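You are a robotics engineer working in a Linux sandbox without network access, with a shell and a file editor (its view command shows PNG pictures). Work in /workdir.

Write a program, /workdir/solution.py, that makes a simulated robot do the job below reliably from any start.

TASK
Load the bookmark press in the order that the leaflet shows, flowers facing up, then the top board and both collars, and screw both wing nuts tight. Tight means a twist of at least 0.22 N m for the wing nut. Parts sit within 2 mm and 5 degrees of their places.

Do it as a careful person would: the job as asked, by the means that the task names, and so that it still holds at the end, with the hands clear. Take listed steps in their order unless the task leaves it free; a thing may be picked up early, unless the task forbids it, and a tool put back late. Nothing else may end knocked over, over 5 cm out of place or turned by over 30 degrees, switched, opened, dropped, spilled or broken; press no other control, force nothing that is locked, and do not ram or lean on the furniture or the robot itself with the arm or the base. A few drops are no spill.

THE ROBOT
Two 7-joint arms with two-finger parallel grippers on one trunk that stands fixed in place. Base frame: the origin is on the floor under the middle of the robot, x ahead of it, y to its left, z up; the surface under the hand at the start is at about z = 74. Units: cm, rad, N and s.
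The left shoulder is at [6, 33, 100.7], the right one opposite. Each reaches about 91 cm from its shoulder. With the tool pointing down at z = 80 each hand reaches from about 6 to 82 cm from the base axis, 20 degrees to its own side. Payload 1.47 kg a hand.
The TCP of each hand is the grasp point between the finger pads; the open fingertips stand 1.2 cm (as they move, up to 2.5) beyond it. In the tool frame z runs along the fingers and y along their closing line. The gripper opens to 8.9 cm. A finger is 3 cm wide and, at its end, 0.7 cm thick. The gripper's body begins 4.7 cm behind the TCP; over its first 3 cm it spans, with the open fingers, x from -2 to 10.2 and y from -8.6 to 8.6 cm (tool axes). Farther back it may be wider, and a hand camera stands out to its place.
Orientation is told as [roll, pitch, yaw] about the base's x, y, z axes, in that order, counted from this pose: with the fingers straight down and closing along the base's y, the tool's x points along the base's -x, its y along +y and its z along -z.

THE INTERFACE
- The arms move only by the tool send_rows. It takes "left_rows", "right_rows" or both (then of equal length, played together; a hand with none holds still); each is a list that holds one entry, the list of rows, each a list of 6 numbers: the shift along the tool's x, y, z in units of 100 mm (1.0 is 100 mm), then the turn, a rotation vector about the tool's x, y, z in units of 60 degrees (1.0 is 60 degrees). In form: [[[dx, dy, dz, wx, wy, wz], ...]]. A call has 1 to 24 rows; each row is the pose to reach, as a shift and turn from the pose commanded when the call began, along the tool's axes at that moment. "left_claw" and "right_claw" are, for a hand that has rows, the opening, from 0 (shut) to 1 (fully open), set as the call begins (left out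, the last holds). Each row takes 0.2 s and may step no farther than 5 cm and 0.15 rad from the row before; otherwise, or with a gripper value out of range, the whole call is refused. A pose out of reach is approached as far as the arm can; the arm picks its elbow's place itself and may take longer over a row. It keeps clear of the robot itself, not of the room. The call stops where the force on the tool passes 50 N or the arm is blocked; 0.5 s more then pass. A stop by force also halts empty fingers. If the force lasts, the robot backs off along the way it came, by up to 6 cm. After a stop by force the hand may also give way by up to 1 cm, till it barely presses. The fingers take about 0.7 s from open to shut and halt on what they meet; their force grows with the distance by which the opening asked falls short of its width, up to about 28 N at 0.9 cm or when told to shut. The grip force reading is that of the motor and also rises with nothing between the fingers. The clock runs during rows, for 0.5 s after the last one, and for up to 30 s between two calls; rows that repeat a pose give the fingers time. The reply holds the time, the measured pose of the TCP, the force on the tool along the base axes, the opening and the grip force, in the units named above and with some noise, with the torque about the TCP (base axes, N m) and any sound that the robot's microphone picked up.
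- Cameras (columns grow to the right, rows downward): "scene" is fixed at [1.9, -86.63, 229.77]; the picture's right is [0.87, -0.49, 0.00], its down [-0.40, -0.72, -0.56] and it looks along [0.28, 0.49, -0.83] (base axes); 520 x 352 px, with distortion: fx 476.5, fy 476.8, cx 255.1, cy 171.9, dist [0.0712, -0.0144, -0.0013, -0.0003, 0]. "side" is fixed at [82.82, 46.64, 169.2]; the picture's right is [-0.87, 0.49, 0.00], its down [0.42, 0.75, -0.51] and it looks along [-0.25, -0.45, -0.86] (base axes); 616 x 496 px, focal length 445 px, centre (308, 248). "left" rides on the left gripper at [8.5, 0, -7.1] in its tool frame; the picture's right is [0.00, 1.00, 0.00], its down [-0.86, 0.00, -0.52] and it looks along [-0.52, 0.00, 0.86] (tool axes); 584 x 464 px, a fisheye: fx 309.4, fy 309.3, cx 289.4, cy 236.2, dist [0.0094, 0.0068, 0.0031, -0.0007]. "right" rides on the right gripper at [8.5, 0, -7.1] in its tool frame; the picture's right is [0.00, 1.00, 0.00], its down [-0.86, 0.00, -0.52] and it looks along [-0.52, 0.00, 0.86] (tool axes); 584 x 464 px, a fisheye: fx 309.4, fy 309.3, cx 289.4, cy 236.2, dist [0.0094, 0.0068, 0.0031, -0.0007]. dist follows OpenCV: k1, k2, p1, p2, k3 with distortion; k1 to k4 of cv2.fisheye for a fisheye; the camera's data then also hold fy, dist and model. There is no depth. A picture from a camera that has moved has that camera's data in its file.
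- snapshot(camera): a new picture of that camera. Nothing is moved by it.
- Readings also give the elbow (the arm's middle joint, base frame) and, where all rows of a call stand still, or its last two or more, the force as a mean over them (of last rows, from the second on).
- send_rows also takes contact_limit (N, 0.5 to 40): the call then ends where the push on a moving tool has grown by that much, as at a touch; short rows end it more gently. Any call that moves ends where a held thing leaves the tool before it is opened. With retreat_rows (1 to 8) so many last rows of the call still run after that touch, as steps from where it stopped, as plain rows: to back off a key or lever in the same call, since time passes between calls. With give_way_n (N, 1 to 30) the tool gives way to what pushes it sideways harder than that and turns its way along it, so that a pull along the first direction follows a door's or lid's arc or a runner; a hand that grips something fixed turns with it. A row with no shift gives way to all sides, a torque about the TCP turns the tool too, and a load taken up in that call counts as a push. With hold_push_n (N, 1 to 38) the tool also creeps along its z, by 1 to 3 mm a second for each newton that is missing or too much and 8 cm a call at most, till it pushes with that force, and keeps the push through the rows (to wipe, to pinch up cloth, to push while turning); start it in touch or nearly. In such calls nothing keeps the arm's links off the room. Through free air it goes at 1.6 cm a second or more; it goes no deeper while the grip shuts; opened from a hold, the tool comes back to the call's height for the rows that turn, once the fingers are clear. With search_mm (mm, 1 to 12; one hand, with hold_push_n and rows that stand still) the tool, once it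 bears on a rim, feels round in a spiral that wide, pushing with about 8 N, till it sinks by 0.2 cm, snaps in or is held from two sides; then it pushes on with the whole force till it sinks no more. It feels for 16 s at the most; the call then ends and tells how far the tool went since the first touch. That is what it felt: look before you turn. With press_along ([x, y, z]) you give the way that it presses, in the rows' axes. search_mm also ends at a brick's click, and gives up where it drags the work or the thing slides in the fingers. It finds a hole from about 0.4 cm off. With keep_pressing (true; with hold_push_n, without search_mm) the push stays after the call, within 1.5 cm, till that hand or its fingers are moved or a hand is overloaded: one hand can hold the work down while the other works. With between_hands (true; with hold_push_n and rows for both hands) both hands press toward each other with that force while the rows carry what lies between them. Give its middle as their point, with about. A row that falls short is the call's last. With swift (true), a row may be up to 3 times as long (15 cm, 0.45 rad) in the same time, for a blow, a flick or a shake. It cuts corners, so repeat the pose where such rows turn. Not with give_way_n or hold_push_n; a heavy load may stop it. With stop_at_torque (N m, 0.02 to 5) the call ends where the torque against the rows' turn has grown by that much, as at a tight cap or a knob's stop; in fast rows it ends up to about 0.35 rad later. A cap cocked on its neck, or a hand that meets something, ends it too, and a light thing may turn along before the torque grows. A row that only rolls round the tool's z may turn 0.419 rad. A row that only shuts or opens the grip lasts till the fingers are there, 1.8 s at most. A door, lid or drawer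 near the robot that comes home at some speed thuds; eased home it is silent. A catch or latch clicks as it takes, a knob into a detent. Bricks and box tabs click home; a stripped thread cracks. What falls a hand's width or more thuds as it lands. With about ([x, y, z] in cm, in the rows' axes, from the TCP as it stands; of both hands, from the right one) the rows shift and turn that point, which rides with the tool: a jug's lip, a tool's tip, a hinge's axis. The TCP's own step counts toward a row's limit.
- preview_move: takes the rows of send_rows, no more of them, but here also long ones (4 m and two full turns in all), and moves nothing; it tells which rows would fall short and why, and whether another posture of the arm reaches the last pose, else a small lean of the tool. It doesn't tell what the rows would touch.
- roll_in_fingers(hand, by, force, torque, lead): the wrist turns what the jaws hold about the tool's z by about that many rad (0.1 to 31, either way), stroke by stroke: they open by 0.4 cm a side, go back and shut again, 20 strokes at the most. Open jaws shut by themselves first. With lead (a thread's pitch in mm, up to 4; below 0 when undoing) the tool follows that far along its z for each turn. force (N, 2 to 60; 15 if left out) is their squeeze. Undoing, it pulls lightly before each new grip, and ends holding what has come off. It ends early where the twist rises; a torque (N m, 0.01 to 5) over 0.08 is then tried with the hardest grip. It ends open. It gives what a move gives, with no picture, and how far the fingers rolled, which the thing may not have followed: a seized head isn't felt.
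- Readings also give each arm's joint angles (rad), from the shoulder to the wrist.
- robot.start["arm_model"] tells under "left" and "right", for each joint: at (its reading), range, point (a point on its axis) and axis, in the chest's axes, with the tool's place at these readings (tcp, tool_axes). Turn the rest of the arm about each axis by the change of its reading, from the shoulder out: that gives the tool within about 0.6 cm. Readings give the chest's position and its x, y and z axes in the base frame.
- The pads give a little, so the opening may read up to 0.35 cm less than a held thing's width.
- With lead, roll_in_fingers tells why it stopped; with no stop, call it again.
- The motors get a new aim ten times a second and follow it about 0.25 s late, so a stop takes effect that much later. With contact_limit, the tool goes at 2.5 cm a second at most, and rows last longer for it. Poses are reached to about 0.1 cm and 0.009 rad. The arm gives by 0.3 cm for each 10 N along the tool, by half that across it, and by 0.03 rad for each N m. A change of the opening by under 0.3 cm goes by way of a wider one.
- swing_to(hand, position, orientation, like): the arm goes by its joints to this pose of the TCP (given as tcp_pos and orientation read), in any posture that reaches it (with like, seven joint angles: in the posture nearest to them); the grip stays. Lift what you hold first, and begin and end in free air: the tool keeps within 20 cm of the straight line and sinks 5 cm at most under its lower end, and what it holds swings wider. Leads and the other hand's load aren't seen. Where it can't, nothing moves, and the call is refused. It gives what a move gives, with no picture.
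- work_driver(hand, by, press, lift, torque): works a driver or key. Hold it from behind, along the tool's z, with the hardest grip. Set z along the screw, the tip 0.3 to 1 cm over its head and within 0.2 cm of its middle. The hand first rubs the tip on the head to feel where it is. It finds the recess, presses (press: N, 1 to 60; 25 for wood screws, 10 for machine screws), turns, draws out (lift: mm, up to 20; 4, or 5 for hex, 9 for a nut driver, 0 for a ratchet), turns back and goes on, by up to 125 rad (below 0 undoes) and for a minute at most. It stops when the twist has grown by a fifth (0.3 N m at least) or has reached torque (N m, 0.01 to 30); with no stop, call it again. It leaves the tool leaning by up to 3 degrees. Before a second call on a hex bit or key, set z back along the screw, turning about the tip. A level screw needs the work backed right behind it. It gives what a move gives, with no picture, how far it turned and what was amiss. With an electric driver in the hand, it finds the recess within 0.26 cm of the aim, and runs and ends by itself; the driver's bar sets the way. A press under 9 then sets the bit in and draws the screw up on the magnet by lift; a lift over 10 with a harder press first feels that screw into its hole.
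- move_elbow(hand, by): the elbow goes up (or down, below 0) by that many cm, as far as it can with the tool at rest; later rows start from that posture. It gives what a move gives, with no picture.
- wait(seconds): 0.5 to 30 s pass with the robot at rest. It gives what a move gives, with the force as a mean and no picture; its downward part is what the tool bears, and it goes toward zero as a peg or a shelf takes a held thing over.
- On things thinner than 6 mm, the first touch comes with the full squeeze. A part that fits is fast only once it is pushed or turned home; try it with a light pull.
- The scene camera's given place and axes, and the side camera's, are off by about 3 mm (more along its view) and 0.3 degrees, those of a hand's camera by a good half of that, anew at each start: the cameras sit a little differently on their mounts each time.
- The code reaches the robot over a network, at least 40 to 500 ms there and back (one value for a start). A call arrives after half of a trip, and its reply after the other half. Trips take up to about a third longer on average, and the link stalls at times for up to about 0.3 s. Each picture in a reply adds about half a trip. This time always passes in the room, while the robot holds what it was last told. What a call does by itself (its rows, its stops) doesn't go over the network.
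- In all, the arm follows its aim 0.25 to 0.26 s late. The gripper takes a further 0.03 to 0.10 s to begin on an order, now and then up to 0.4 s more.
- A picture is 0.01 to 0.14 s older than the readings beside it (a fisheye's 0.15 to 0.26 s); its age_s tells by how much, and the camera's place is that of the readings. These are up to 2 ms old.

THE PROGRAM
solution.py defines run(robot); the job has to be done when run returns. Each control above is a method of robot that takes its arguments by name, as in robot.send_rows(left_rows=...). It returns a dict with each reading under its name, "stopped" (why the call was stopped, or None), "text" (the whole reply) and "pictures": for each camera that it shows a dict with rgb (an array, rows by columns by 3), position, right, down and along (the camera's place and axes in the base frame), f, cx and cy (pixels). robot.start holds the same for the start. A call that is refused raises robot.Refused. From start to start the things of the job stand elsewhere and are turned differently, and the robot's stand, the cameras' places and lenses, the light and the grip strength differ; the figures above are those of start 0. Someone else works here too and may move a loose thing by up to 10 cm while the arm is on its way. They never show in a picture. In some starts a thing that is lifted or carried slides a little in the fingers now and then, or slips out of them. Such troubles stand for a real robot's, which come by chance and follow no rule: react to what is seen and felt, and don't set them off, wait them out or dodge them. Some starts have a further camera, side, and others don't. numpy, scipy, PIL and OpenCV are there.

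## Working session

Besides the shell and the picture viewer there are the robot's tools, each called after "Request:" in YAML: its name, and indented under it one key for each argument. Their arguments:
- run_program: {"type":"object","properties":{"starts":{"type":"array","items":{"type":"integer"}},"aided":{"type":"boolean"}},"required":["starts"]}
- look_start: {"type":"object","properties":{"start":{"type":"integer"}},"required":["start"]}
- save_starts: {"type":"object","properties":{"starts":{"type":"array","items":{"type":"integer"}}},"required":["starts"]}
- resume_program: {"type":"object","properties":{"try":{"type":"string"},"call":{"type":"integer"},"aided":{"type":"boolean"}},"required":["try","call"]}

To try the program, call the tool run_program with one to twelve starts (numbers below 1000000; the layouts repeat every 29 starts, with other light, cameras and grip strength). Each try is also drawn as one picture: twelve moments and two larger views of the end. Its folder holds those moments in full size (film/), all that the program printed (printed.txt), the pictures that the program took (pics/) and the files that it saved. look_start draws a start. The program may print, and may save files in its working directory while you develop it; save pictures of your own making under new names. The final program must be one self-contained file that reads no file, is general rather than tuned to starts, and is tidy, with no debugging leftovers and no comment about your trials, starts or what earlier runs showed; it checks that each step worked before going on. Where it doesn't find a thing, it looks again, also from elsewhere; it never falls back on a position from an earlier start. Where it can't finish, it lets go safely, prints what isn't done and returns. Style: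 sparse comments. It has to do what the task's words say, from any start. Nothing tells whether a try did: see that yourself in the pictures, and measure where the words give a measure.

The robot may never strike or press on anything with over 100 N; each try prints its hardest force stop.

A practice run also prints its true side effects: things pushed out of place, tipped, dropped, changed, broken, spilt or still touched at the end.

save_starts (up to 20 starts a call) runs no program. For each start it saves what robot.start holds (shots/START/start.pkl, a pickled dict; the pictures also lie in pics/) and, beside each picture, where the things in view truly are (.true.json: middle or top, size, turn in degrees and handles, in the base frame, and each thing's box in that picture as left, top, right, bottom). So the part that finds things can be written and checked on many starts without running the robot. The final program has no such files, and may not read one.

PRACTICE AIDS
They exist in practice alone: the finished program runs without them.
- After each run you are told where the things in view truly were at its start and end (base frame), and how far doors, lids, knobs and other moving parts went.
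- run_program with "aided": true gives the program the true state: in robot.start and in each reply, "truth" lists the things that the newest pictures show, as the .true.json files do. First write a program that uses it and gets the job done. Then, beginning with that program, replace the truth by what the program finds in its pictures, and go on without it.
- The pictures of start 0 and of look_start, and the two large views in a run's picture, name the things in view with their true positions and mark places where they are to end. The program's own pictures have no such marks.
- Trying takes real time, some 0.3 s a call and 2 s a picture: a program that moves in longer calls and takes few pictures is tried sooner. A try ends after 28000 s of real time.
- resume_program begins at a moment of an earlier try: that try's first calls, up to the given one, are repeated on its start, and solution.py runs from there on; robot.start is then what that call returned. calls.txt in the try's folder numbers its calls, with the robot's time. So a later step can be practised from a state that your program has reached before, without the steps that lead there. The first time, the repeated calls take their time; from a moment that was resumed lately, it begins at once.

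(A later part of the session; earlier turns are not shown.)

```bash
cd /workdir && sed -n 200,290p src/b_see.py; cat src/c_arm.py
```

```text
        self.z, self.cell = z, cell
        eye = view.camera.p
        span = min(48.0, 2.0 * (eye[2] - z))
        low, high = np.maximum(eye[:2] - span, [15, -75]), np.minimum(eye[:2] + span, [108, 75])
        x, y = np.meshgrid(*(np.arange(a, b, cell) for a, b in zip(low, high)))
        self.points = np.stack([x, y, 0 * x + z], -1)
        pixels = view.pixel(self.points)
        seen = view.read(view.free, pixels) * (norm(self.points[..., :2] - eye[:2]) < span)
        self.seen = cv2.erode(seen, np.ones((3, 3))) > 0
        image = cv2.GaussianBlur(view.read(cv2.GaussianBlur(view.rgb, (0, 0), 0.6), pixels), (0, 0), 0.7)
        image = tint(np.log(image + 25))
        slope = (cv2.Sobel(image, -1, 0, 1) - 1j * cv2.Sobel(image, -1, 1, 0)) / 8
        field = (slope ** 2).sum(-1) / ((abs(slope) ** 2).sum(-1) + soft ** 2) * self.seen
        self.field = [np.pad(cv2.GaussianBlur(part.astype(np.float32), (0, 0), 0.6), self.PAD)
                      for part in (field.real, field.imag)]

    def response(self, points, tangents):
        """How well a feature fits at each place of the plan."""
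        rows, cols = self.seen.shape
        total = np.zeros((rows, cols), np.float32)
        for (j, i), (x, y) in zip(np.rint(points[:, :2] / self.cell).astype(int) + self.PAD, tangents[:, :2]):
            c, s = (part[i:i + rows, j:j + cols] for part in self.field)
            total += cv2.addWeighted(c, x * x - y * y, s, 2 * x * y, 0)
        return np.maximum(total / len(points), 0) + 0.03

    def candidates(self, features, yaws, floor, apart):
        """The places and yaws at which all the features fit, best first."""
        maps = np.array([np.prod([self.response(p @ rot(0, 0, yaw).T, t @ rot(0, 0, yaw).T) for p, t in features], 0)
                         for yaw in yaws])
        best = maps.max(0) ** (1 / len(features))
        peaks = (best > floor) & (best == cv2.dilate(best, np.ones((int(apart / self.cell) | 1,) * 2)))
        found = [(best[i, j], self.points[i, j], yaws[maps[:, i, j].argmax()]) for i, j in np.argwhere(peaks)]
        return sorted(found, key=lambda f: -f[0])[:16]


PLATE_YAWS = np.arange(60) * np.pi / 60


def rectangle(kind):
    x, y = SIZE[kind][0] / 2, SIZE[kind][1] / 2
    return ([line([-x, s * y, 0], [x, s * y, 0], 14) for s in (-1, 1)]
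            + [line([s * x, -y, 0], [s * x, y, 0], 6) for s in (-1, 1)])


def hues(colours):
    """Green and blue against red."""
    return colours[..., 1] - colours[..., 0], colours[..., 2] - colours[..., 0]


def plate_kind(view, pose, height):
    """Tells the plates apart by their flowers and colour. None if too little of the face is in sight."""
    face, middle, rims = (view.colours(pose.at(grid(np.linspace(-x, x, 40), ys, [height])))
                          for x, ys in ((7.5, np.linspace(-2, 2, 11)), (3, [-0.5, 0, 0.5]), (3, [-2.3, 2.3])))
    if len(face) < 300 or min(len(middle), len(rims)) < 40:
        return None
    green, blue = hues(face)
    if np.mean((green < -0.25) & (blue > green + 0.35)) > 0.1:
        return "white"
    leaves = np.mean((green > 0.05) & (blue < green - 0.25))
    if np.percentile(blue, 40) > -0.3 and np.mean(blue < green - 0.3) > 0.03:
        return "pink" if leaves > 0.11 else "blue"
    if leaves > 0.11:
        return "pink"
    if np.median(middle[:, 1]) < np.median(rims[:, 1]) - 0.35:
        return "board"
    if np.median(face[:, 0]) > np.log(255):
        return "glare"
    return "felt" if np.median(blue) > -0.45 else "card"


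def quality(view, thing, hidden=0):
    """The share of the part's outline that the picture bears out; 0 if more than `hidden` features are unseen."""
    shares = list(support(view, thing).values())
    if len(shares) < len(outline(thing.kind, UP)) - hidden:
        return 0.0
    return float(np.mean(shares))


def borne_out(view, plate):
    return quality(view, plate, hidden=2) > 0.75 and min(support(view, plate).values()) > 0.25


def misfit(views, thing):
    return np.minimum(abs(np.concatenate([match_edges(view, thing, 3)[1] for view in views])), 1.5).mean()


def lay_flat(views, thing):
    """Refits a plate as lying level, if it nearly does so on the table or on a rest."""
    for z in (TABLE, TABLE + RAIL_TOP):
        if abs(thing.pose.p[2] - z) < 0.5 and thing.pose.tilt < 0.2:
            flat = refine(views, thing.put(level(*thing.pose.p[:2], z, thing.pose.yaw)), FLAT, (5, 4, 3, 2, 2))
# ---------------------------------------------------------------- moving


GIVE, SPLAY = 0.05, 0.027  # cm per N of downward push: up, and away from the shoulder
TWIST_RANGE, FINGER_TAPER = 2.5, 0.38


def head_and_lean(R):
    lean = rot_onto(-UP, R[:, 2])
    x = lean.T @ R[:, 0]
    return np.arctan2(x[1], x[0]), rotvec(lean)


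def turn_between(a, b):
    return norm(rotvec(a.R.T @ b.R))


class Arm:
    def __init__(self, robot, side):
        self.robot, self.side, self.reply = robot, side, robot.start
        self.sign = 1 if side == "left" else -1
        self.shoulder = vec(6, 33 * self.sign, 100.7)
        self.home = pointing_down([27, 46 * self.sign, 102], 0.55 * self.sign)
        self.fix = np.zeros(6)
        self.aim, self.doubt, self.push = self.pose, np.full(3, 0.01), 0.0
        self.dead_ends = []
        self.held, self.held_width = None, 0.0

    def reading(self, name):
        return np.array(self.reply[f"{self.side}_{name}"], float)

    @property
    def pose(self):
        turn = Rotation.from_euler("xyz", self.reading("orientation")).as_matrix()
        return Pose(self.reading("tcp_pos"), turn @ np.diag([-1.0, 1, -1]))

    @property
    def opening(self):
        return float(self.reading("opening"))

    @property
    def elbow_sag(self):
        """How far the elbow has swung from its highest place."""
        axis = self.pose.at([0, 0, -24.7]) - self.shoulder
        top, now = np.cross(axis, UP), np.cross(axis, self.reading("elbow") - self.shoulder)
        return np.arctan2(norm(np.cross(top, now)), top @ now)

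    def bearing(self, p):
        return np.arctan2(p[..., 1] - self.shoulder[1], p[..., 0] - self.shoulder[0])

    def twist(self, p, R):
        """The last joint's angle, nearly: how far the camera is turned from pointing away from the shoulder."""
        return wrap(np.arctan2(R[..., 1, 0], R[..., 0, 0]) - self.bearing(p))

    def spare_reach(self, p, R):
        z = R[..., 2]
        wrist = p - 24.7 * z - self.shoulder
        along = (wrist * z).sum(-1)
        return 64.88 - np.hypot(along, norm(wrist - along[..., None] * z) - 7.6)

    def reaches(self, p, R, spare=0.7):
        possible = (self.spare_reach(p, R) > spare) & (abs(self.twist(p, R)) < TWIST_RANGE)
        for pose in self.dead_ends:
            possible &= (norm(p - pose.p) > 4) | ((R * pose.R).sum((-2, -1)) < 2.9)
        return possible & (norm((p - self.shoulder)[..., :2]) > 24)

    def can_be_at(self, tool, rise, boxes, cloud, gap=0.25):
        """Whether the pose, and the one that much above it, are within reach and clear of the cloud."""
        way = [tool, tool.moved(rise * UP)]
        return all(self.reaches(pose.p, pose.R) and clearance(pose, boxes, cloud) > gap for pose in way)

    def is_at(self, pose):
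        return norm(self.pose.p - pose.p) < 0.9 and turn_between(self.pose, pose) < 0.04

    def steps(self, start, end, stride=4.5, ease=False):
        """A straight way, on which the wrist turns the way that keeps it from its stop."""
        ends = []
        for pose in (start, end):
            head, lean = head_and_lean(pose.R)
            ends.append(np.r_[pose.p, self.bearing(pose.p) + wrap(head - self.bearing(pose.p)), lean])
        change = ends[1] - ends[0]
        count = np.ceil(max(1, norm(change[:3]) / stride, (abs(change[3]) + norm(change[4:])) / 0.14))
        slowing = count - 0.5 ** np.arange(1, 6) if ease and norm(change[:3]) > 0.5 * count else []
        way = ends[0] + change * np.r_[np.arange(1, count), slowing, count][:, None] / count
        return [Pose(q[:3], rot(*q[4:]) @ pointing_down(q[:3], q[3]).R) for q in way]

    def follow(self, aim, scatter, unsure=0.0):
        """Keeps track of the commanded pose, from which rows count. The readings scatter about it."""
        off, load = self.pose.p - aim.p, max(0.0, norm(self.reading("ft_force")) - 2)
        self.doubt += np.square(unsure) + 2e-5 + (norm(off) > 0.9 + GIVE * load)
        share = self.doubt / (self.doubt + scatter ** 2 + (0.3 * load) ** 2)
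        self.doubt *= 1 - share
        turn = rotvec(self.pose.R @ aim.R.T)
        turned = norm(turn) > 0.012 + 0.05 * norm(self.reading("wrist_torque"))
        self.aim = Pose(aim.p + share * off, rot(*turn * (1 if turned else share[0])) @ aim.R)

    def play(self, poses, opening=None, **options):
        """Sends the poses as rows; gives the reason if they were stopped or fell short."""
        if opening is not None:
            options[f"{self.side}_claw"] = float(np.clip(opening / FULL_OPENING, 0, 1))
        before, self.push = self.push, options.get("hold_push_n", 0.0)
        if self.push:
            splay = SPLAY * (self.push - before) * heading(self.bearing(self.aim.p))
            poses = [pose.moved(-min(1, 0.4 * row) * splay) for row, pose in enumerate(poses, 1)]
        for first in range(0, len(poses), 24):
            part = poses[first:first + 24]
            rows = [self.aim.inv() * pose for pose in part]
            numbers = [np.r_[row.p / 10, rotvec(row.R) / (np.pi / 3)].tolist() for row in rows]
            self.reply = self.robot.send_rows(**{f"{self.side}_rows": [numbers]}, **options)
            stopped = self.reply["stopped"]
            debug_move(self, part, options)  #DBG
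            if stopped and "row's line" not in stopped:
                self.aim, self.doubt, self.push = self.pose, np.full(3, 1e-3), 0.0
            elif stopped or self.push:
                push = self.reading("ft_force")[2]
                self.follow(part[-1].raised_to(self.pose.p[2] - GIVE * push), 0.06, (0.06 + 0.03 * push) * UP)
            else:
                strides = norm(np.diff([np.zeros(3)] + [row.p for row in rows], axis=0))
                scatter, unsure = (0.06 + 0.05 * strides[-4:].max(), 0.035) if strides.any() else (0.2, 0.0)
                self.follow(part[-1], scatter, unsure)
                stopped = None if self.is_at(part[-1]) or not strides.any() else "fell short"
            if self.held and (stopped or self.opening < 0.7 * self.held_width):
                self.check_hold()
            if stopped:
                return stopped
        return None

    def rest(self, seconds=0.5):
        self.reply = self.robot.wait(seconds=seconds)

    def check_hold(self):
        self.rest()
        if self.opening < (0.15 if self.held.small else 4):
            where, self.held = (self.pose * self.held.pose).p, None
            raise Lost(where)

    def go(self, *corners, opening=None, stride=4.5, **options):
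        poses = [self.aim]
        for corner in corners:
            poses += self.steps(poses[-1], corner, stride, ease=corner is corners[-1]) + [corner]
        return self.play(poses[1:], opening, **options)

    def rise(self, height, **options):
        return self.go(self.aim.moved(height * UP), **options)

    def feel_to(self, *corners, limit=4.0):
        """Moves slowly and stops at a touch."""
        return self.go(*corners, stride=0.4, contact_limit=limit)

    def roll(self, angle, step, pause=0, opening=None, **options):
        """Turns the upright hand clockwise, as seen from above."""
        angles = np.linspace(0, -angle, int(np.ceil(abs(angle) / step)) + 1)[1:]
        return self.play([self.aim] * pause + [self.aim.turned(a) for a in angles], opening, **options)

    def wriggle(self):
        """Rubs what it holds round in small circles, pressing lightly, so that it finds its way onto a stud."""
        shifts = [0.17 * np.sin(np.pi * t) * heading(8 * np.pi * t) for t in np.linspace(0, 1, 24)]
        self.play([self.aim.moved(shift) for shift in shifts], hold_push_n=2.5)

    def bear_down(self, push, sideways=0.0):
        """Presses down, and shifts so that the level part of the push comes nearer to `sideways`."""
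        shift = 0.02 * (self.reading("ft_force") + sideways) * [1, 1, 0]
        self.play([self.aim.moved(shift)] * 3, hold_push_n=push)

    def ease_off(self):
        """Takes the push away by degrees, so that nothing springs aside."""
        while self.push > 3:
            self.bear_down(max(1.0, self.push - 6))
        self.go(Pose(self.pose.p, self.aim.R))

    def set_jaws(self, opening):
        self.play([self.aim] * 4, opening)

    def shut_on(self, grip):
        """Shuts in two stages, so that fingers which miss the part, and grow longer, don't ram the table."""
        for opening in (0.7 * grip.width, 0):
            self.set_jaws(opening)
            if not 0.8 * grip.width - 0.3 < self.opening < grip.width + (3 if grip.skew else 0.4):
                return False
        return True

    def let_go(self, opening):
        self.held = None
        self.set_jaws(opening)

    def raise_elbow(self):
        self.reply = self.robot.move_elbow(hand=self.side, by=20)
        debug("elbow", self.elbow_sag, self.pose.p - self.aim.p, self.reply["text"][:200])  #DBG
        self.follow(self.aim, 0.1, 0.06)

    def swing_home(self):
        euler = Rotation.from_matrix(self.home.R @ np.diag([-1.0, 1, -1])).as_euler("xyz")
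        self.reply = self.robot.swing_to(hand=self.side, position=self.home.p.tolist(), orientation=euler.tolist(),
                                         like=[-0.55, 0, 0, 2, 0, 1.2, 0])
        self.follow(self.home, 0.1)

    def look(self):
        picture = self.robot.snapshot(camera=self.side)["pictures"][self.side]
        debug_look(self)  #DBG
        return View(picture, self.fix, self.pose, self.opening)


def hand_boxes(opening, held=None):
    """The gripper, and what it holds, as boxes: (pose in the tool's axes, low corner, high corner)."""
    tip, inner = fingertip(opening), opening / 2
    boxes = [([-2.2, -8.6, -8], [2.2, 8.6, -4.7]), ([0, -4.5, -12], [10.2, 4.5, -4.7]), ([-5, -6, -27], [9, 6, -7.7]),
             ([-1.6, -inner - 2.2, -5], [1.6, inner + 2.2, tip - 3.7]),
             ([-1.5, inner, -4], [1.5, inner + 0.75, tip]), ([-1.5, -inner - 0.75, -4], [1.5, -inner, tip])]
    boxes = [(Pose([0, 0, 0]), vec(*low), vec(*high)) for low, high in boxes]
    for side in (-1, 1):
        back = Pose([0, side * (inner + 0.4), tip], rot(side * FINGER_TAPER, 0, 0))
        boxes.append((back, vec(-1.5, -0.3, -4), vec(1.5, 0.3, -0.2)))
    return boxes + [part_box(held)] if held else boxes


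def part_box(thing):
    half = np.array(thing.size[:2]) / 2
    return thing.pose, np.r_[-half, 0], np.r_[half, STUD_TOP]


def clearance(tool, boxes, cloud):
    """The least distance from the boxes, riding on the tool, to the points of the cloud."""
    near = tool.local(cloud[(abs(cloud[:, :2] - tool.p[:2]) < 26).all(1)])
    gaps = [9.0]
    for pose, low, high in boxes if len(near) else ():
        points = pose.local(near)
        gaps.append(norm(np.maximum(np.maximum(low - points, points - high), 0)).min())
    return min(gaps)


def room_round(thing, cloud):
    return clearance(thing.pose, [part_box(Thing(thing.kind, Pose([0, 0, 0])))], cloud)


def finger_corners(opening):
    return grid([-1.5, 1.5], [-opening / 2 - 0.7, -opening / 2, opening / 2, opening / 2 + 0.7], [fingertip(opening)])


class Grip:
    """A way to hold a part: the tool's pose in the part's axes. Only a plain one will do to fit the part."""

    def __init__(self, kind, cost, head, lean=0.0, roll=0.0, skew=0.0, offset=0.0, depth=0.0):
        length, width, height = SIZE[kind]
        across = {"collar": 2.0, "nut": 3.8 if abs(skew) > 1 else 1.4}.get(kind, width)
        self.cost, self.skew, self.width = cost, skew, across
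        if length > 5:
            self.plain = not (roll or skew) and lean <= 0.2 and abs(offset) <= 2.5
            self.opening = min(FULL_OPENING, (width + 3 * abs(np.sin(skew))) / np.cos(skew) + 1.4)
        else:
            self.plain = {"toppled nut": lean < 0, "toppled collar": True}.get(kind, not (skew or lean or offset))
            self.opening = 5.6 if skew else across + 2.0
        R = pointing_down([0, 0, 0], head + skew, lean, roll).R
        bite = R @ vec(-1.5 * min(1, lean / 0.6), 0, fingertip(across))
        lowest = max(min(R[2] @ [x, y, fingertip(across)] for x in (-1.5, 1.5)) for y in (-across / 2, across / 2))
        self.pose = Pose(offset * heading(head) + [-bite[0], -bite[1], height - depth - lowest], R)
        self.feet = self.pose.at(np.r_[finger_corners(across), finger_corners(self.opening)])


@functools.lru_cache(None)
def grips(kind):
    """All the grips for a kind of part, the best first."""
    leans, height = (0, 0.1, 0.2, 0.35, 0.5, 0.65, 0.8, 0.95), SIZE[kind][2]
    if kind == "collar":
        ways = [Grip(kind, 4 * lean + abs(offset), head, lean, offset=offset, depth=0.85)
                for head in np.arange(24) * np.pi / 12 for lean in leans for offset in either_way(0.7)]
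    elif kind == "nut":
        ways = [Grip(kind, 4 * lean + 3 * abs(skew), head, lean, skew=skew, depth=1.9) for head in (0, np.pi)
                for lean in leans for skew in either_way(0.25, 0.5, 1.35, 1.57)]
    elif kind.startswith("toppled"):
        ways = [Grip(kind, 2 * abs(lean), head, lean, depth=1.48)
                for head, lean in np.r_[[[0, -0.35]], grid((0, np.pi), leans[:4])]]
    else:
        depths = (height - 0.2, 0.65, 0.35) if height > 1 else (height + 0.35, height - 0.03)
        rolls, skews, offsets = either_way(0.08, 0.2, 0.4), either_way(0.2, 0.4, 0.55), either_way(2.3, 4.5, 6.5)
        ways = []
        for head, lean, roll, skew, offset, depth in grid((0, np.pi), leans, rolls, skews, offsets, depths):
            cost = 3 * lean + 9 * abs(roll) + 7 * abs(skew) + 0.2 * abs(offset) + 2 * (depths[0] - depth)
            if cost < 10.5 and (abs(roll) < 0.3 or not skew):
                ways.append(Grip(kind, cost, head, lean, roll, skew, offset, depth))
    ways.sort(key=lambda way: way.cost)
    return ways, np.array([way.pose.p for way in ways]), np.array([way.pose.R for way in ways])
```

```bash
cd /workdir && sed -n 1,480p src/d_job.py
```

```text
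# ---------------------------------------------------------------- the job


class Job:
    def __init__(self, robot):
        self.robot = robot
        self.arms = [Arm(robot, side) for side in ("left", "right")]
        self.active = self.arms[0]
        self.loose, self.rests, self.leaflet, self.base = [], [], None, None
        self.layers, self.nudged = [], []
        self.on_stud = {-1: [], 1: []}
        self.steps = list(ORDER + ("collar", "collar", "nut", "nut"))

    # ---- the table and what is on it

    @property
    def load(self):
        return sum(SIZE[kind][2] for kind in self.layers)

    @property
    def top(self):
        return TABLE + SIZE["base"][2] + self.load

    def lid(self):
        """The uppermost flat part of the press."""
        kind = (["base"] + self.layers)[-1]
        return Thing(kind, self.base.pose.raised_to(self.top - SIZE[kind][2]))

    def tip(self, end):
        return self.base.pose.at([end * STUD_X, 0, STUD_TOP])

    def cloud(self, without=None, press=True, small=True):
        """Points on everything that a hand could run into."""
        parts = [t.body() for t in self.loose if t is not without and (small or not t.small)] + [np.zeros((0, 3))]
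        parts += map(bars, self.rests)
        if self.leaflet:
            face = grid(np.linspace(0, 1, 30), np.linspace(-21, 21, 43))
            parts.append(self.leaflet.at(np.c_[13.4 * face[:, 0], face[:, 1], 26.5 * face[:, 0]]))
            parts.append(self.leaflet.at(grid(np.linspace(0, 19.3, 30), [-21, 21], [0.4])))
        if self.base and press:
            if without is not self.base:
                face = self.lid().body()[::2] * [1, 1, 0]
                parts += [self.base.body()] + [face + z * UP for z in np.linspace(TABLE, self.top - 0.15, 7)]
            for end, fitted in self.on_stud.items():
                radius, top = ((0.3, STUD_TOP), (1.0, STUD_TOP), (1.9, STUD_TOP + 2.1))[len(fitted)]
                parts += [self.base.pose.at(arc(end * STUD_X, z, radius, 12)[0]) for z in np.arange(top, 2, -0.7)]
        return np.concatenate(parts)

    def on_press(self, plate):
        return norm(self.base.pose.local(plate.pose.p)[:2]) < 1.0 and plate.pose.p[2] < self.top + 0.5

    def crowds_press(self, thing):
        return self.base.covers(thing.body(), 2.0).any()

    def spot_loose(self, view):
        """The collars and nuts that stand on the table or on the top board, and not on a stud."""
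        found = [part for part in spot_small(view) if self.in_plain_sight(view, part.pose.p)]
        for part in spot_small(view, self.top) if "board" in self.layers else ():
            if self.lid().covers(part.pose.p) and all(norm((part.pose.p - self.tip(end))[:2]) > (1, 1.5, 3)[len(fitted)]
                                                      for end, fitted in self.on_stud.items()):
                found.append(part)
        return found

    def spot_nuts(self, *views):
        """As spot_loose, but from several pictures, which also show the nuts that have toppled."""
        spots = [([view for view in views if self.in_plain_sight(view, p)], p) for p in steel_spots(views)]
        nuts = [nut for nut in itertools.starmap(match_nut, spots)
                if nut.score > 0.65 and all(norm((bars(rest) - nut.pose.p)[:, :2]).min() > 0.5 for rest in self.rests)]
        others = distinct([part for view in views for part in self.spot_loose(view)])
        return nuts + [part for part in others if all(norm(part.pose.p - nut.pose.p) > 2.6 for nut in nuts)]

    def merge(self, sightings):
        """One part for each place at which some were seen, of the kind that most sightings give."""
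        things = []
        for best in distinct(sightings):
            group = [s for s in sightings if same_place(s, best)]
            kind = max({s.kind for s in group}, key=lambda k: sum(s.score for s in group if s.kind == k))
            thing = max((s for s in group if s.kind == kind), key=lambda s: s.score)
            things.append(Thing(kind, thing.pose, sum(s.score for s in group if s.kind == kind)))
        return things

    def notice(self, found):
        """Takes sightings into the list of loose parts."""
        for thing in found:
            twins = [t for t in self.loose
                     if same_place(t, thing) and (t.kind == thing.kind or t.small or coincide(t, thing))]
            mistaken = any(t.kind != thing.kind and t.score > thing.score for t in twins)
            if not mistaken and (thing.small or not self.on_press(thing)):
                self.loose = [t for t in self.loose if t not in twins] + [thing]

    def forget(self, thing):
        self.loose = [t for t in self.loose if t is not thing]

    def parts(self, kind):
        return sorted((t for t in self.loose if t.kind.endswith(kind)), key=lambda t: -t.score)

    def behind_press(self, view, p):
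        rises = np.linspace(1, self.top - TABLE + 2.5 * ("board" in self.layers), 6)[:, None]
        return self.base.covers(p + rises * (view.camera.p - p) / (view.camera.p[2] - TABLE), 0.2).any()

    def in_plain_sight(self, view, p):
        """Whether that place is on the bare table, and not behind the press."""
        if self.leaflet and (abs(self.leaflet.local(p)[:2] - [20, 0]) < [20, 21.5]).all():
            return False
        return not (self.behind_press(view, p) or any(t.covers(p, 0.5) for t in self.loose if not t.small))

    def lookouts(self, arm):
        return [pointing_down([x, y * arm.sign, 104], 0, lean)
                for x, y, lean in ((47, 36, 0.1), (66, 36, 0.45), (64, 9, 0.45), (47, 9, 0.1))]

    def survey(self):
        """Finds everything, and calibrates both hand cameras on the plates."""
        views, close, plates, bases = [], [], [], []
        for arm in self.arms:
            arm.swing_home()
        for arm in self.arms:
            for pose in self.lookouts(arm):
                self.travel(arm, pose)
                views.append(arm.look())
                plates += spot_plates(views[-1])
                bases += spot_press(views[-1])
            middle = min([t.pose.p for t in plates] or [pose.p], key=lambda p: norm(p[:2] - [52, 28 * arm.sign]))
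            for twist, z in ((-2.1, 92), (0, 88), (2.1, 92)):
                self.travel(arm, pointing_down([*middle[:2], z], arm.bearing(middle) + twist))
                close.append(arm.look())
                plates += spot_plates(close[-1])
        plates = self.merge(plates)
        bases = [b for b in self.merge(bases) if not any(same_place(b, t) for t in plates)]
        self.base = max(bases, key=lambda t: t.score, default=None)
        views, wide = views + close, views
        on_rails = [Thing(t.kind, level(*t.pose.p[:2], TABLE + RAIL_TOP, t.pose.yaw)) for t in plates
                    if t.kind != "board" and abs(t.pose.p[2] - TABLE - RAIL_TOP) < 0.7 and t.pose.tilt < 0.1]
        calibrate(views, on_rails + [self.base] * bool(self.base))
        self.loose = plates = [lay_flat(views, refine(views, t, LOOSE)) for t in plates]
        self.rests, self.leaflet = spot_rests(wide, plates), spot_leaflet(wide)
        if not self.base:
            self.find_base()
        self.loose += self.merge([part for view in wide for part in self.spot_loose(view)])
        debug_world(self)  #DBG

    def views_round(self, about):
        """Pictures of a place from three sides."""
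        arm = min(self.arms, key=lambda a: norm(about - a.shoulder))
        for turn, height in ((0, 22), (1.2, 26), (-1.2, 26)):
            for lean in np.arange(0, 0.9, 0.15):
                head = arm.bearing(about) + (0 if lean else turn)
                place = np.r_[about[:2], TABLE + height] - 28 * lean * heading(head + turn / 3)
                pose = pointing_down(place, head, lean)
                if arm.reaches(pose.p, pose.R) and clearance(pose, hand_boxes(FULL_OPENING), self.cloud()) > 2:
                    self.travel(arm, pose)
                    yield arm.look()
                    break

    def sweep(self, about=None):
        """Pictures of the table: first from round about a place, then of all of it."""
        if about is not None:
            yield from self.views_round(about)
        for shift in ([0, 0, 0], [-6, 7, -7]):
            for arm in sorted(self.arms, key=lambda a: a is not self.active):
                for pose in self.lookouts(arm):
                    self.travel(arm, pose.moved(vec(*shift) * [1, arm.sign, 1]))
                    yield arm.look()

    def spot_base(self, view):
        top = (self.lid().kind, self.lid().pose.p[2]) if self.base else ()
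        found = [t for t in spot_press(view, *top) if not any(same_place(t, other) for other in self.loose)]
        if found:
            self.adopt_base(found[0].pose)
        return bool(found)

    def find_base(self):
        for view in self.sweep(self.base and self.base.pose.p):
            if self.spot_base(view):
                return
        raise Trouble("the press base is nowhere to be seen")

    def adopt_base(self, pose):
        if self.base and pose.R[:, 0] @ self.base.pose.R[:, 0] < 0:
            pose = pose * level(0, 0, 0, np.pi)
        self.base = Thing("base", level(*pose.p[:2], TABLE, pose.yaw))

    def find_fallen(self, kind, about):
        """Plates of that kind near the place, and then those that stand steeply against a side of the press."""
        views = list(self.views_round(about))
        yield from spot_fallen(views, kind, about, guess_fallen(views, kind, about))
        sides = [self.base.pose * level(0, 0, 0, yaw) * Pose([0, -2.9, 0]) for yaw in (0, np.pi)]
        for side in sorted(sides, key=lambda side: side.local(about)[1]) if self.base.covers(about, 6) else ():
            side = side * Pose([side.local(about)[0], 0, 0])
            guesses = [side * Pose([x, -3.5 / np.tan(tilt), 0], rot(tilt, 0, 0)) * Pose([0, 2.6, 0])
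                       for x, tilt in grid(np.arange(-8, 9), [1.0, 1.3, 1.55])]
            views = list(self.views_round(side.at([0, -15, 0])))
            yield from (plate for plate in spot_fallen(views, kind, about, guesses) if plate.score > 0.88)

    def search(self, kind, about=None):
        """Looks about until one more part of that kind is known."""
        count, small = len(self.parts(kind)), kind in ("collar", "nut")
        if about is not None and not small:
            new = (plate for plate in self.find_fallen(kind, about)
                   if not (self.on_press(plate) or any(coincide(plate, other) for other in self.loose)))
            self.loose += itertools.islice(new, 1)
        spot, at_once = {"nut": (self.spot_nuts, 3), "collar": (self.spot_loose, 1)}.get(kind, (spot_plates, 1))
        sweep = self.sweep(about if small else None)
        while len(self.parts(kind)) <= count and (views := list(itertools.islice(sweep, at_once))):
            self.notice(spot(*views))
        debug("searched", kind, [(t.kind, t.pose.p, round(float(t.pose.tilt), 2), round(float(t.score), 2)) for t in self.parts(kind)])  #DBG
        if not self.parts(kind):
            raise Trouble(f"no {kind} is to be seen")

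    # ---- getting about

    def route(self, arm, target):
        """The corners of a way up, across and down, no higher than it takes to pass over everything."""
        start, cloud = arm.aim, self.cloud()
        boxes = hand_boxes(arm.opening if arm.held else FULL_OPENING, arm.held)
        best = (-1, None)
        for back, z in itertools.product((0, 10), min(start.p[2], target.p[2]) + np.arange(0, 20, 1.5)):
            ends = [pose.raised_to(max(z, pose.p[2])) for pose in (start, target)]
            if back:
                ends[1:1] = [end.moved(-back * heading(arm.bearing(end.p))) for end in ends]
            way = [pose for a, b in zip(ends, ends[1:]) for pose in [a] + arm.steps(a, b, 1.5)]
            gap = min(clearance(pose, boxes, cloud) for pose in way)
            gap = min(gap, min(pose.at(finger_corners(arm.opening))[:, 2].min() for pose in way) - TABLE)
            best = max(best, (gap, ends), key=lambda b: b[0])
            if gap > 1.1:
                break
        corners = [start]
        for corner in best[1]:
            if min(norm(corner.p - other.p) + turn_between(corner, other) for other in (corners[-1], target)) > 0.01:
                corners.append(corner)
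        return corners[1:] + [target]

    def travel(self, arm, target):
        """Sends the other arm home and brings this one to the target, an empty hand open. False if it falls short."""
        if self.active is not arm:
            self.travel(self.active, self.active.home)
        self.active = arm
        for again in (False, True):
            if again:
                arm.rise(3)
            if again or arm.elbow_sag > 0.7:
                arm.raise_elbow()
            if not arm.go(*self.route(arm, target), opening=None if arm.held else FULL_OPENING):
                return True
        return False

    def arrive(self, arm, target):
        if not self.travel(arm, target):
            arm.dead_ends.append(target)
            raise Unreached

    # ---- choosing a grip

    def takes(self, thing, plain, without=None):
        """The (arm, grip) pairs that get hold of the part where it lies, the best first."""
        ways, places, turns = grips(thing.kind)
        p, R = thing.pose.at(places), thing.pose.R @ turns
        allowed, options = np.array([way.plain or not plain for way in ways]), []
        for arm in self.arms:
            usable = allowed & arm.reaches(p, R) & arm.reaches(p + 5 * UP, R)
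            effort = 0.12 * abs(arm.twist(p, R)) + 0.015 * norm(p - arm.shoulder) + 0.3 * (arm is not self.active)
            options += [(ways[i].cost + effort[i], arm, ways[i]) for i in np.flatnonzero(usable)]
        cloud = self.cloud(without or thing)
        for _, arm, grip in sorted(options, key=lambda option: option[0]):
            if thing.pose.at(grip.feet)[:, 2].min() > TABLE:
                hand = hand_boxes(grip.opening) + hand_boxes(grip.width)
                if arm.can_be_at(thing.pose * grip.pose, 5, hand, cloud, 0.2):
                    yield arm, grip

    def seats(self, kind):
        """The poses that the part may end in."""
        base, top = self.base.pose, self.top - TABLE
        if kind not in ("collar", "nut"):
            return [base * level(0, 0, top, yaw) for yaw in (0, np.pi)]
        return [base * level(end * STUD_X, 0, top + (kind == "nut"), yaw) for end, fitted in self.on_stud.items()
                if len(fitted) == (kind == "nut") for yaw in np.arange(12) * np.pi / 6]

    def seat_for(self, arm, kind, held):
        """The seat that this arm gets to best with the part as it is held, or None."""
        cloud, boxes = self.cloud(press=False), hand_boxes(FULL_OPENING)
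        tools = [seat * held.inv() for seat in self.seats(kind)]
        for tool in sorted(tools, key=lambda t: abs(arm.twist(t.p, t.R)) + 0.05 * norm(t.p - arm.shoulder)):
            seat, turns = tool * held, either_way(0.8, 1.6) if kind == "nut" else [0]
            if all(arm.can_be_at(tool.turned(turn), TIP_Z + 1.5 - seat.p[2], boxes, cloud, 0.8) for turn in turns):
                return seat
        return None

    def straight_way(self, thing):
        """An arm and grip with which the part goes from where it lies onto the press, or a toppled one is stood up."""
        return next(((arm, grip) for arm, grip in self.takes(thing, True)
                     if thing.toppled or self.seat_for(arm, thing.kind, grip.pose.inv())), None)

    def free_places(self, arm):
        """The places at which the held part can be put down, the nearest first."""
        held, cloud, now = arm.held, self.cloud(), arm.pose * arm.held.pose
        spots = grid(np.arange(38, 74, 3), np.arange(-54, 55, 3), [TABLE], np.arange(12) * np.pi / 6)
        places = [level(*spot) for spot in spots]
        all_known = len(self.layers) + sum(not t.small for t in self.loose) + 1 >= len(ORDER)
        if all_known and not held.small:
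            places += [rest.pose * level(*at) for rest in self.rests for at in grid([0], SLOTS, [RAIL_TOP], [0, np.pi])]
        places.sort(key=lambda at: norm(at.p - now.p) + 4 * abs(wrap(at.yaw - now.yaw)) - 12 * (at.p[2] > TABLE))
        hand = hand_boxes(arm.opening + 1.5)
        for margin, place in itertools.product((1.5, 0.5), places):
            tool, (x, y, _) = place * held.pose.inv(), held.put(place).body(30).T
            near = min(norm((place.p - other.shoulder)[:2]) for other in self.arms) < 69
            if near and x.min() > 35 and abs(y).max() < 57 and arm.reaches(tool.p, tool.R):
                lift, gap = (0.3, 0.15) if place.p[2] > TABLE else (0, margin)
                roomy = room_round(held.put(place.moved(lift * UP)), cloud) > gap
                if roomy and arm.can_be_at(tool.moved(0.3 * UP), 4, hand, cloud):
                    yield place

    # ---- taking and putting down

    def recognise_small(self, view, thing):
        """As recognise. The last sighting stands if the press hides the part from here."""
        p, fits = thing.pose.p, []
        if not thing.toppled:
            found = [t for t in spot_small(view, p[2]) if t.kind == thing.kind and same_place(t, thing)]
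            fits = [fit_small(view, thing.kind, t.pose.p, (7, 7, 5, 4, 3, 2, 2)) for t in found + [thing]]
            fits = [fit for fit in fits if support(view, fit).get(0, 0) > 0.6]
        if thing.kind == "toppled nut":
            seen = match_nut([view], p)
            fits = [thing] if seen.score > 0.45 and norm(seen.pose.p - p) < 0.7 else []
        elif thing.kind.endswith("collar") and not fits:
            seen = fit_toppled_collar(view, p)
            debug("on rim", seen.pose.p, seen.pose.yaw, support(view, seen))  #DBG
            fits = [seen] if quality(view, seen) > 0.72 else []
        hidden = p[2] < TABLE + 1 and any(self.behind_press(view, corner) for corner in thing.body(9)[::2])
        return next(iter(fits), thing if hidden else None)

    def recognise(self, arm, thing):
        """The part as the hand's camera shows it, if it is about where it was thought to be."""
        views, reaches = [arm.look()], (12, 9, 7, 5, 4, 3, 2, 2)
        if thing.small:
            return self.recognise_small(views[0], thing)
        if thing is self.base:
            return self.base if self.sight_press(views[0]) else None
        seen = lay_flat(views, refine(views, thing, LOOSE, reaches))
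        if seen.pose.tilt > 0.01 or not borne_out(views[0], seen):
            here, across = arm.aim, heading(seen.pose.yaw + np.pi / 2)
            self.travel(arm, here.moved(4 * UP + 5 * across * np.sign(across @ (arm.shoulder - here.p))))
            views.append(arm.look())
            self.arrive(arm, here)
            seen = best_fit(views, [seen, thing], reaches)
        debug_seen(views[0], thing, seen)  #DBG
        thing.face_down &= plate_kind(views[0], seen.pose, seen.size[2]) != thing.kind
        return seen if any(borne_out(view, seen) for view in views) else None

    def plate_in_hand(self, arm, view):
        """Measures how the held plate sits in the fingers. False if the picture doesn't show it there."""
        tries = grid([0, -1, 1, -2, 2], [0, -0.35, 0.35], [0, -0.12, 0.12, -0.3, 0.3])
        best, pivot = (0.0, None), Pose([0, 0, arm.held.pose.p[2]])
        for x, z, pitch in sorted(tries, key=lambda t: norm(t / [1, 0.35, 0.12])):
            guess = view.tool * pivot * Pose([x, 0, z], rot(0, pitch, 0)) * pivot.inv() * arm.held.pose
            fit = refine([view], Thing(arm.held.kind, guess), IN_JAWS, (9, 7, 5, 4, 3, 2, 2))
            shares = list(support(view, fit).values()) or [0]
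            best = max(best, (0.7 * np.mean(shares) + 0.3 * min(shares), fit), key=lambda b: b[0])
            if best[0] > 0.75:
                break
        if best[0] > 0.5:
            arm.held.pose = view.tool.inv() * best[1].pose
        debug_held(arm, view, best)  #DBG
        return best[0] > 0.5

    def small_in_hand(self, arm, view, first=False):
        """Measures where the held collar or nut sits. False if it has slid, for one picture can't tell which way."""
        guess = Thing(arm.held.kind, view.tool * arm.held.pose)
        fit = refine([view], guess, upright(0.3, 0.1), (6, 5, 4, 3, 2, 2))
        change = fit.pose.p - guess.pose.p
        steady = norm(change) < (0.35 if first else 0.16) and quality(view, fit, 2) > 0.62
        debug("small", fit.kind, arm.held.pose.p, (view.tool.inv() * fit.pose).p, support(view, fit), steady)  #DBG
        if steady:
            arm.held.pose = view.tool.inv() * fit.pose.moved(0 * change if first else -0.5 * change)
        else:  #DBG
            debug_draw(view, fit, "small")  #DBG
        return steady

    def in_hand(self, arm, view):
        seen = self.small_in_hand(arm, view) if arm.held.small else self.plate_in_hand(arm, view)
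        if not seen:
            arm.check_hold()
        return seen

    def approach(self, arm, thing, tool):
        """Looks at the part from over the tool's pose. False if it lies so differently that it needs a new plan."""
        before, hand, cloud = thing.pose, hand_boxes(FULL_OPENING), self.cloud(thing)
        height = next((z for z in (5, 6.5) if clearance(tool.moved(z * UP), hand, cloud) > 0.4), 8)
        self.arrive(arm, tool.moved(height * UP))
        seen = self.recognise(arm, thing)
        if not seen:
            self.forget(thing)
            raise Lost(before.p)
        yaw = before.yaw + (0 if thing.kind == "collar" else wrap(seen.pose.yaw - before.yaw, np.pi))
        thing.pose = seen.pose * level(0, 0, 0, yaw - seen.pose.yaw)
        change, same, thing.kind = before.inv() * thing.pose, seen.kind == thing.kind, seen.kind
        return same and norm(change.p) < 0.5 and norm(rotvec(change.R)) < (0.2 if thing.small else 0.05)

    def grasp(self, arm, grip, thing):
        """Shuts the fingers on the part. False if that has to be planned anew."""
        if not self.approach(arm, thing, thing.pose * grip.pose):
            return False
        tool = thing.pose * grip.pose
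        arm.go(tool.moved((thing.size[2] + 1.2) * UP), opening=grip.opening, stride=1.5)
        if not (arm.feel_to(tool) and arm.pose.p[2] > tool.p[2] + 0.25):
            if arm.shut_on(grip):
                return True
            arm.set_jaws(grip.opening)
        arm.go(tool.moved(5 * UP))
        return False

    def lift(self, arm, thing):
        """Lifts the part that the fingers have just shut on; they have centred it, and squared a plate."""
        held = arm.pose.inv() * thing.pose
        if not thing.small:
            bite, across = Pose([0, 0, held.p[2]]), held.R[:, 1] * np.sign(held.R[1, 1])
            held = bite * Pose([0, 0, 0], rot_onto(across, vec(0, 1, 0))) * bite.inv() * held
        held.p[1] = 0
        arm.held, arm.held_width = thing.put(held), arm.opening
        self.forget(thing)
        if thing.small:
            self.small_in_hand(arm, arm.look(), first=True)
        on_studs = any(thing.covers(self.tip(end)) for end in (-1, 1))
        arm.rise(TIP_Z + 3 - thing.pose.p[2] if on_studs else 2.5, stride=1.0)
        if not thing.small:
            self.in_hand(arm, arm.look())

    def set_down(self, arm, place):
        self.arrive(arm, (place * arm.held.pose.inv()).moved(2 * UP))
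        if not arm.held.small:
            self.in_hand(arm, arm.look())
        tool = place * arm.held.pose.inv()
        arm.go(tool.moved(1.5 * UP))
        arm.feel_to(tool.moved(-0.1 * UP), limit=3)
        self.loose.append(arm.held.put(place))
        arm.let_go(arm.opening + 1.5)
        arm.rise(4, stride=2)

    def restage(self, arm):
        """Puts the held part down, if it can be at a place from which it goes straight onto the press."""
        places = itertools.islice(self.free_places(arm), 300)
        handy = (place for place in places if self.straight_way(arm.held.put(place)))
        place = next(handy, None) or next(self.free_places(arm), None)
        debug("restage", place and place.p)  #DBG
        if not place:
            raise Trouble(f"there is no room to put the {arm.held.kind} down")
        self.set_down(arm, place)

    def stand_up(self, arm, grip, thing):
        """Puts a toppled part down to be looked at anew: upright if the hand can tilt so far, else more handily."""
        arm.held, arm.held_width = thing.put(grip.pose.inv()), arm.opening
        if grip.plain:
            tool = pointing_down([0, 0, 0], 0, 1.1)
            x, z = (tool * arm.held.pose).p[0], tool.at(finger_corners(arm.opening))[:, 2].min()
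            arm.held = Thing(thing.kind.split()[1], tool.inv() * level(x, 0, z - 0.1, np.pi / 2))
        self.forget(thing)
        arm.rise(4, stride=1.0)
        self.restage(arm)
        raise Lost(self.loose.pop().pose.p)

    def turn_over(self, arm):
        """Holds the plate up on end for the other hand to take from behind. Gives the arm that then has it."""
        other, plate = self.arms[arm is self.arms[0]], arm.held
        held = plate.pose * level(0, 0, 0, np.pi * (plate.pose.R[0, 0] < 0))
        front = pointing_down([42, 0, 100], -arm.sign * np.pi / 2, np.pi / 2) * Pose([0, 0, 2], rot(np.pi, 0, 0))
        self.arrive(arm, front * held.inv())
        back, offset = arm.pose * held * Pose([0, 0, plate.size[2]], rot(np.pi, 0, 0)), held.inv().p[0]
        grip = Grip(plate.kind, 0, 0, offset=offset - np.copysign(4.6, offset), depth=plate.size[2] + 0.4)
        ready, tool = (back * Pose([0, 0, gap]) * grip.pose for gap in (8, 0))
        taken = not (other.go(ready) or other.feel_to(tool)) and other.shut_on(grip)
        debug("handover", taken, other.pose.p - tool.p, other.opening)  #DBG
        if taken:
            other.held, other.held_width = Thing(plate.kind, other.pose.inv() * back, plate.score), other.opening
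        keeper, self.active = (other, arm) if taken else (arm, other)
        self.active.let_go(FULL_OPENING)
        self.active.go(self.active.aim * Pose([0, 0, -12]))
        return keeper

    def drags(self, thing):
        """Ways to draw a part under the fingertips to where it is easy to grip: (arm, tool poses, its last place)."""
        cloud, flat = self.cloud(thing), level(*thing.pose.p[:2], TABLE, thing.pose.yaw)
        hand = hand_boxes(0 if thing.small else 2)
```

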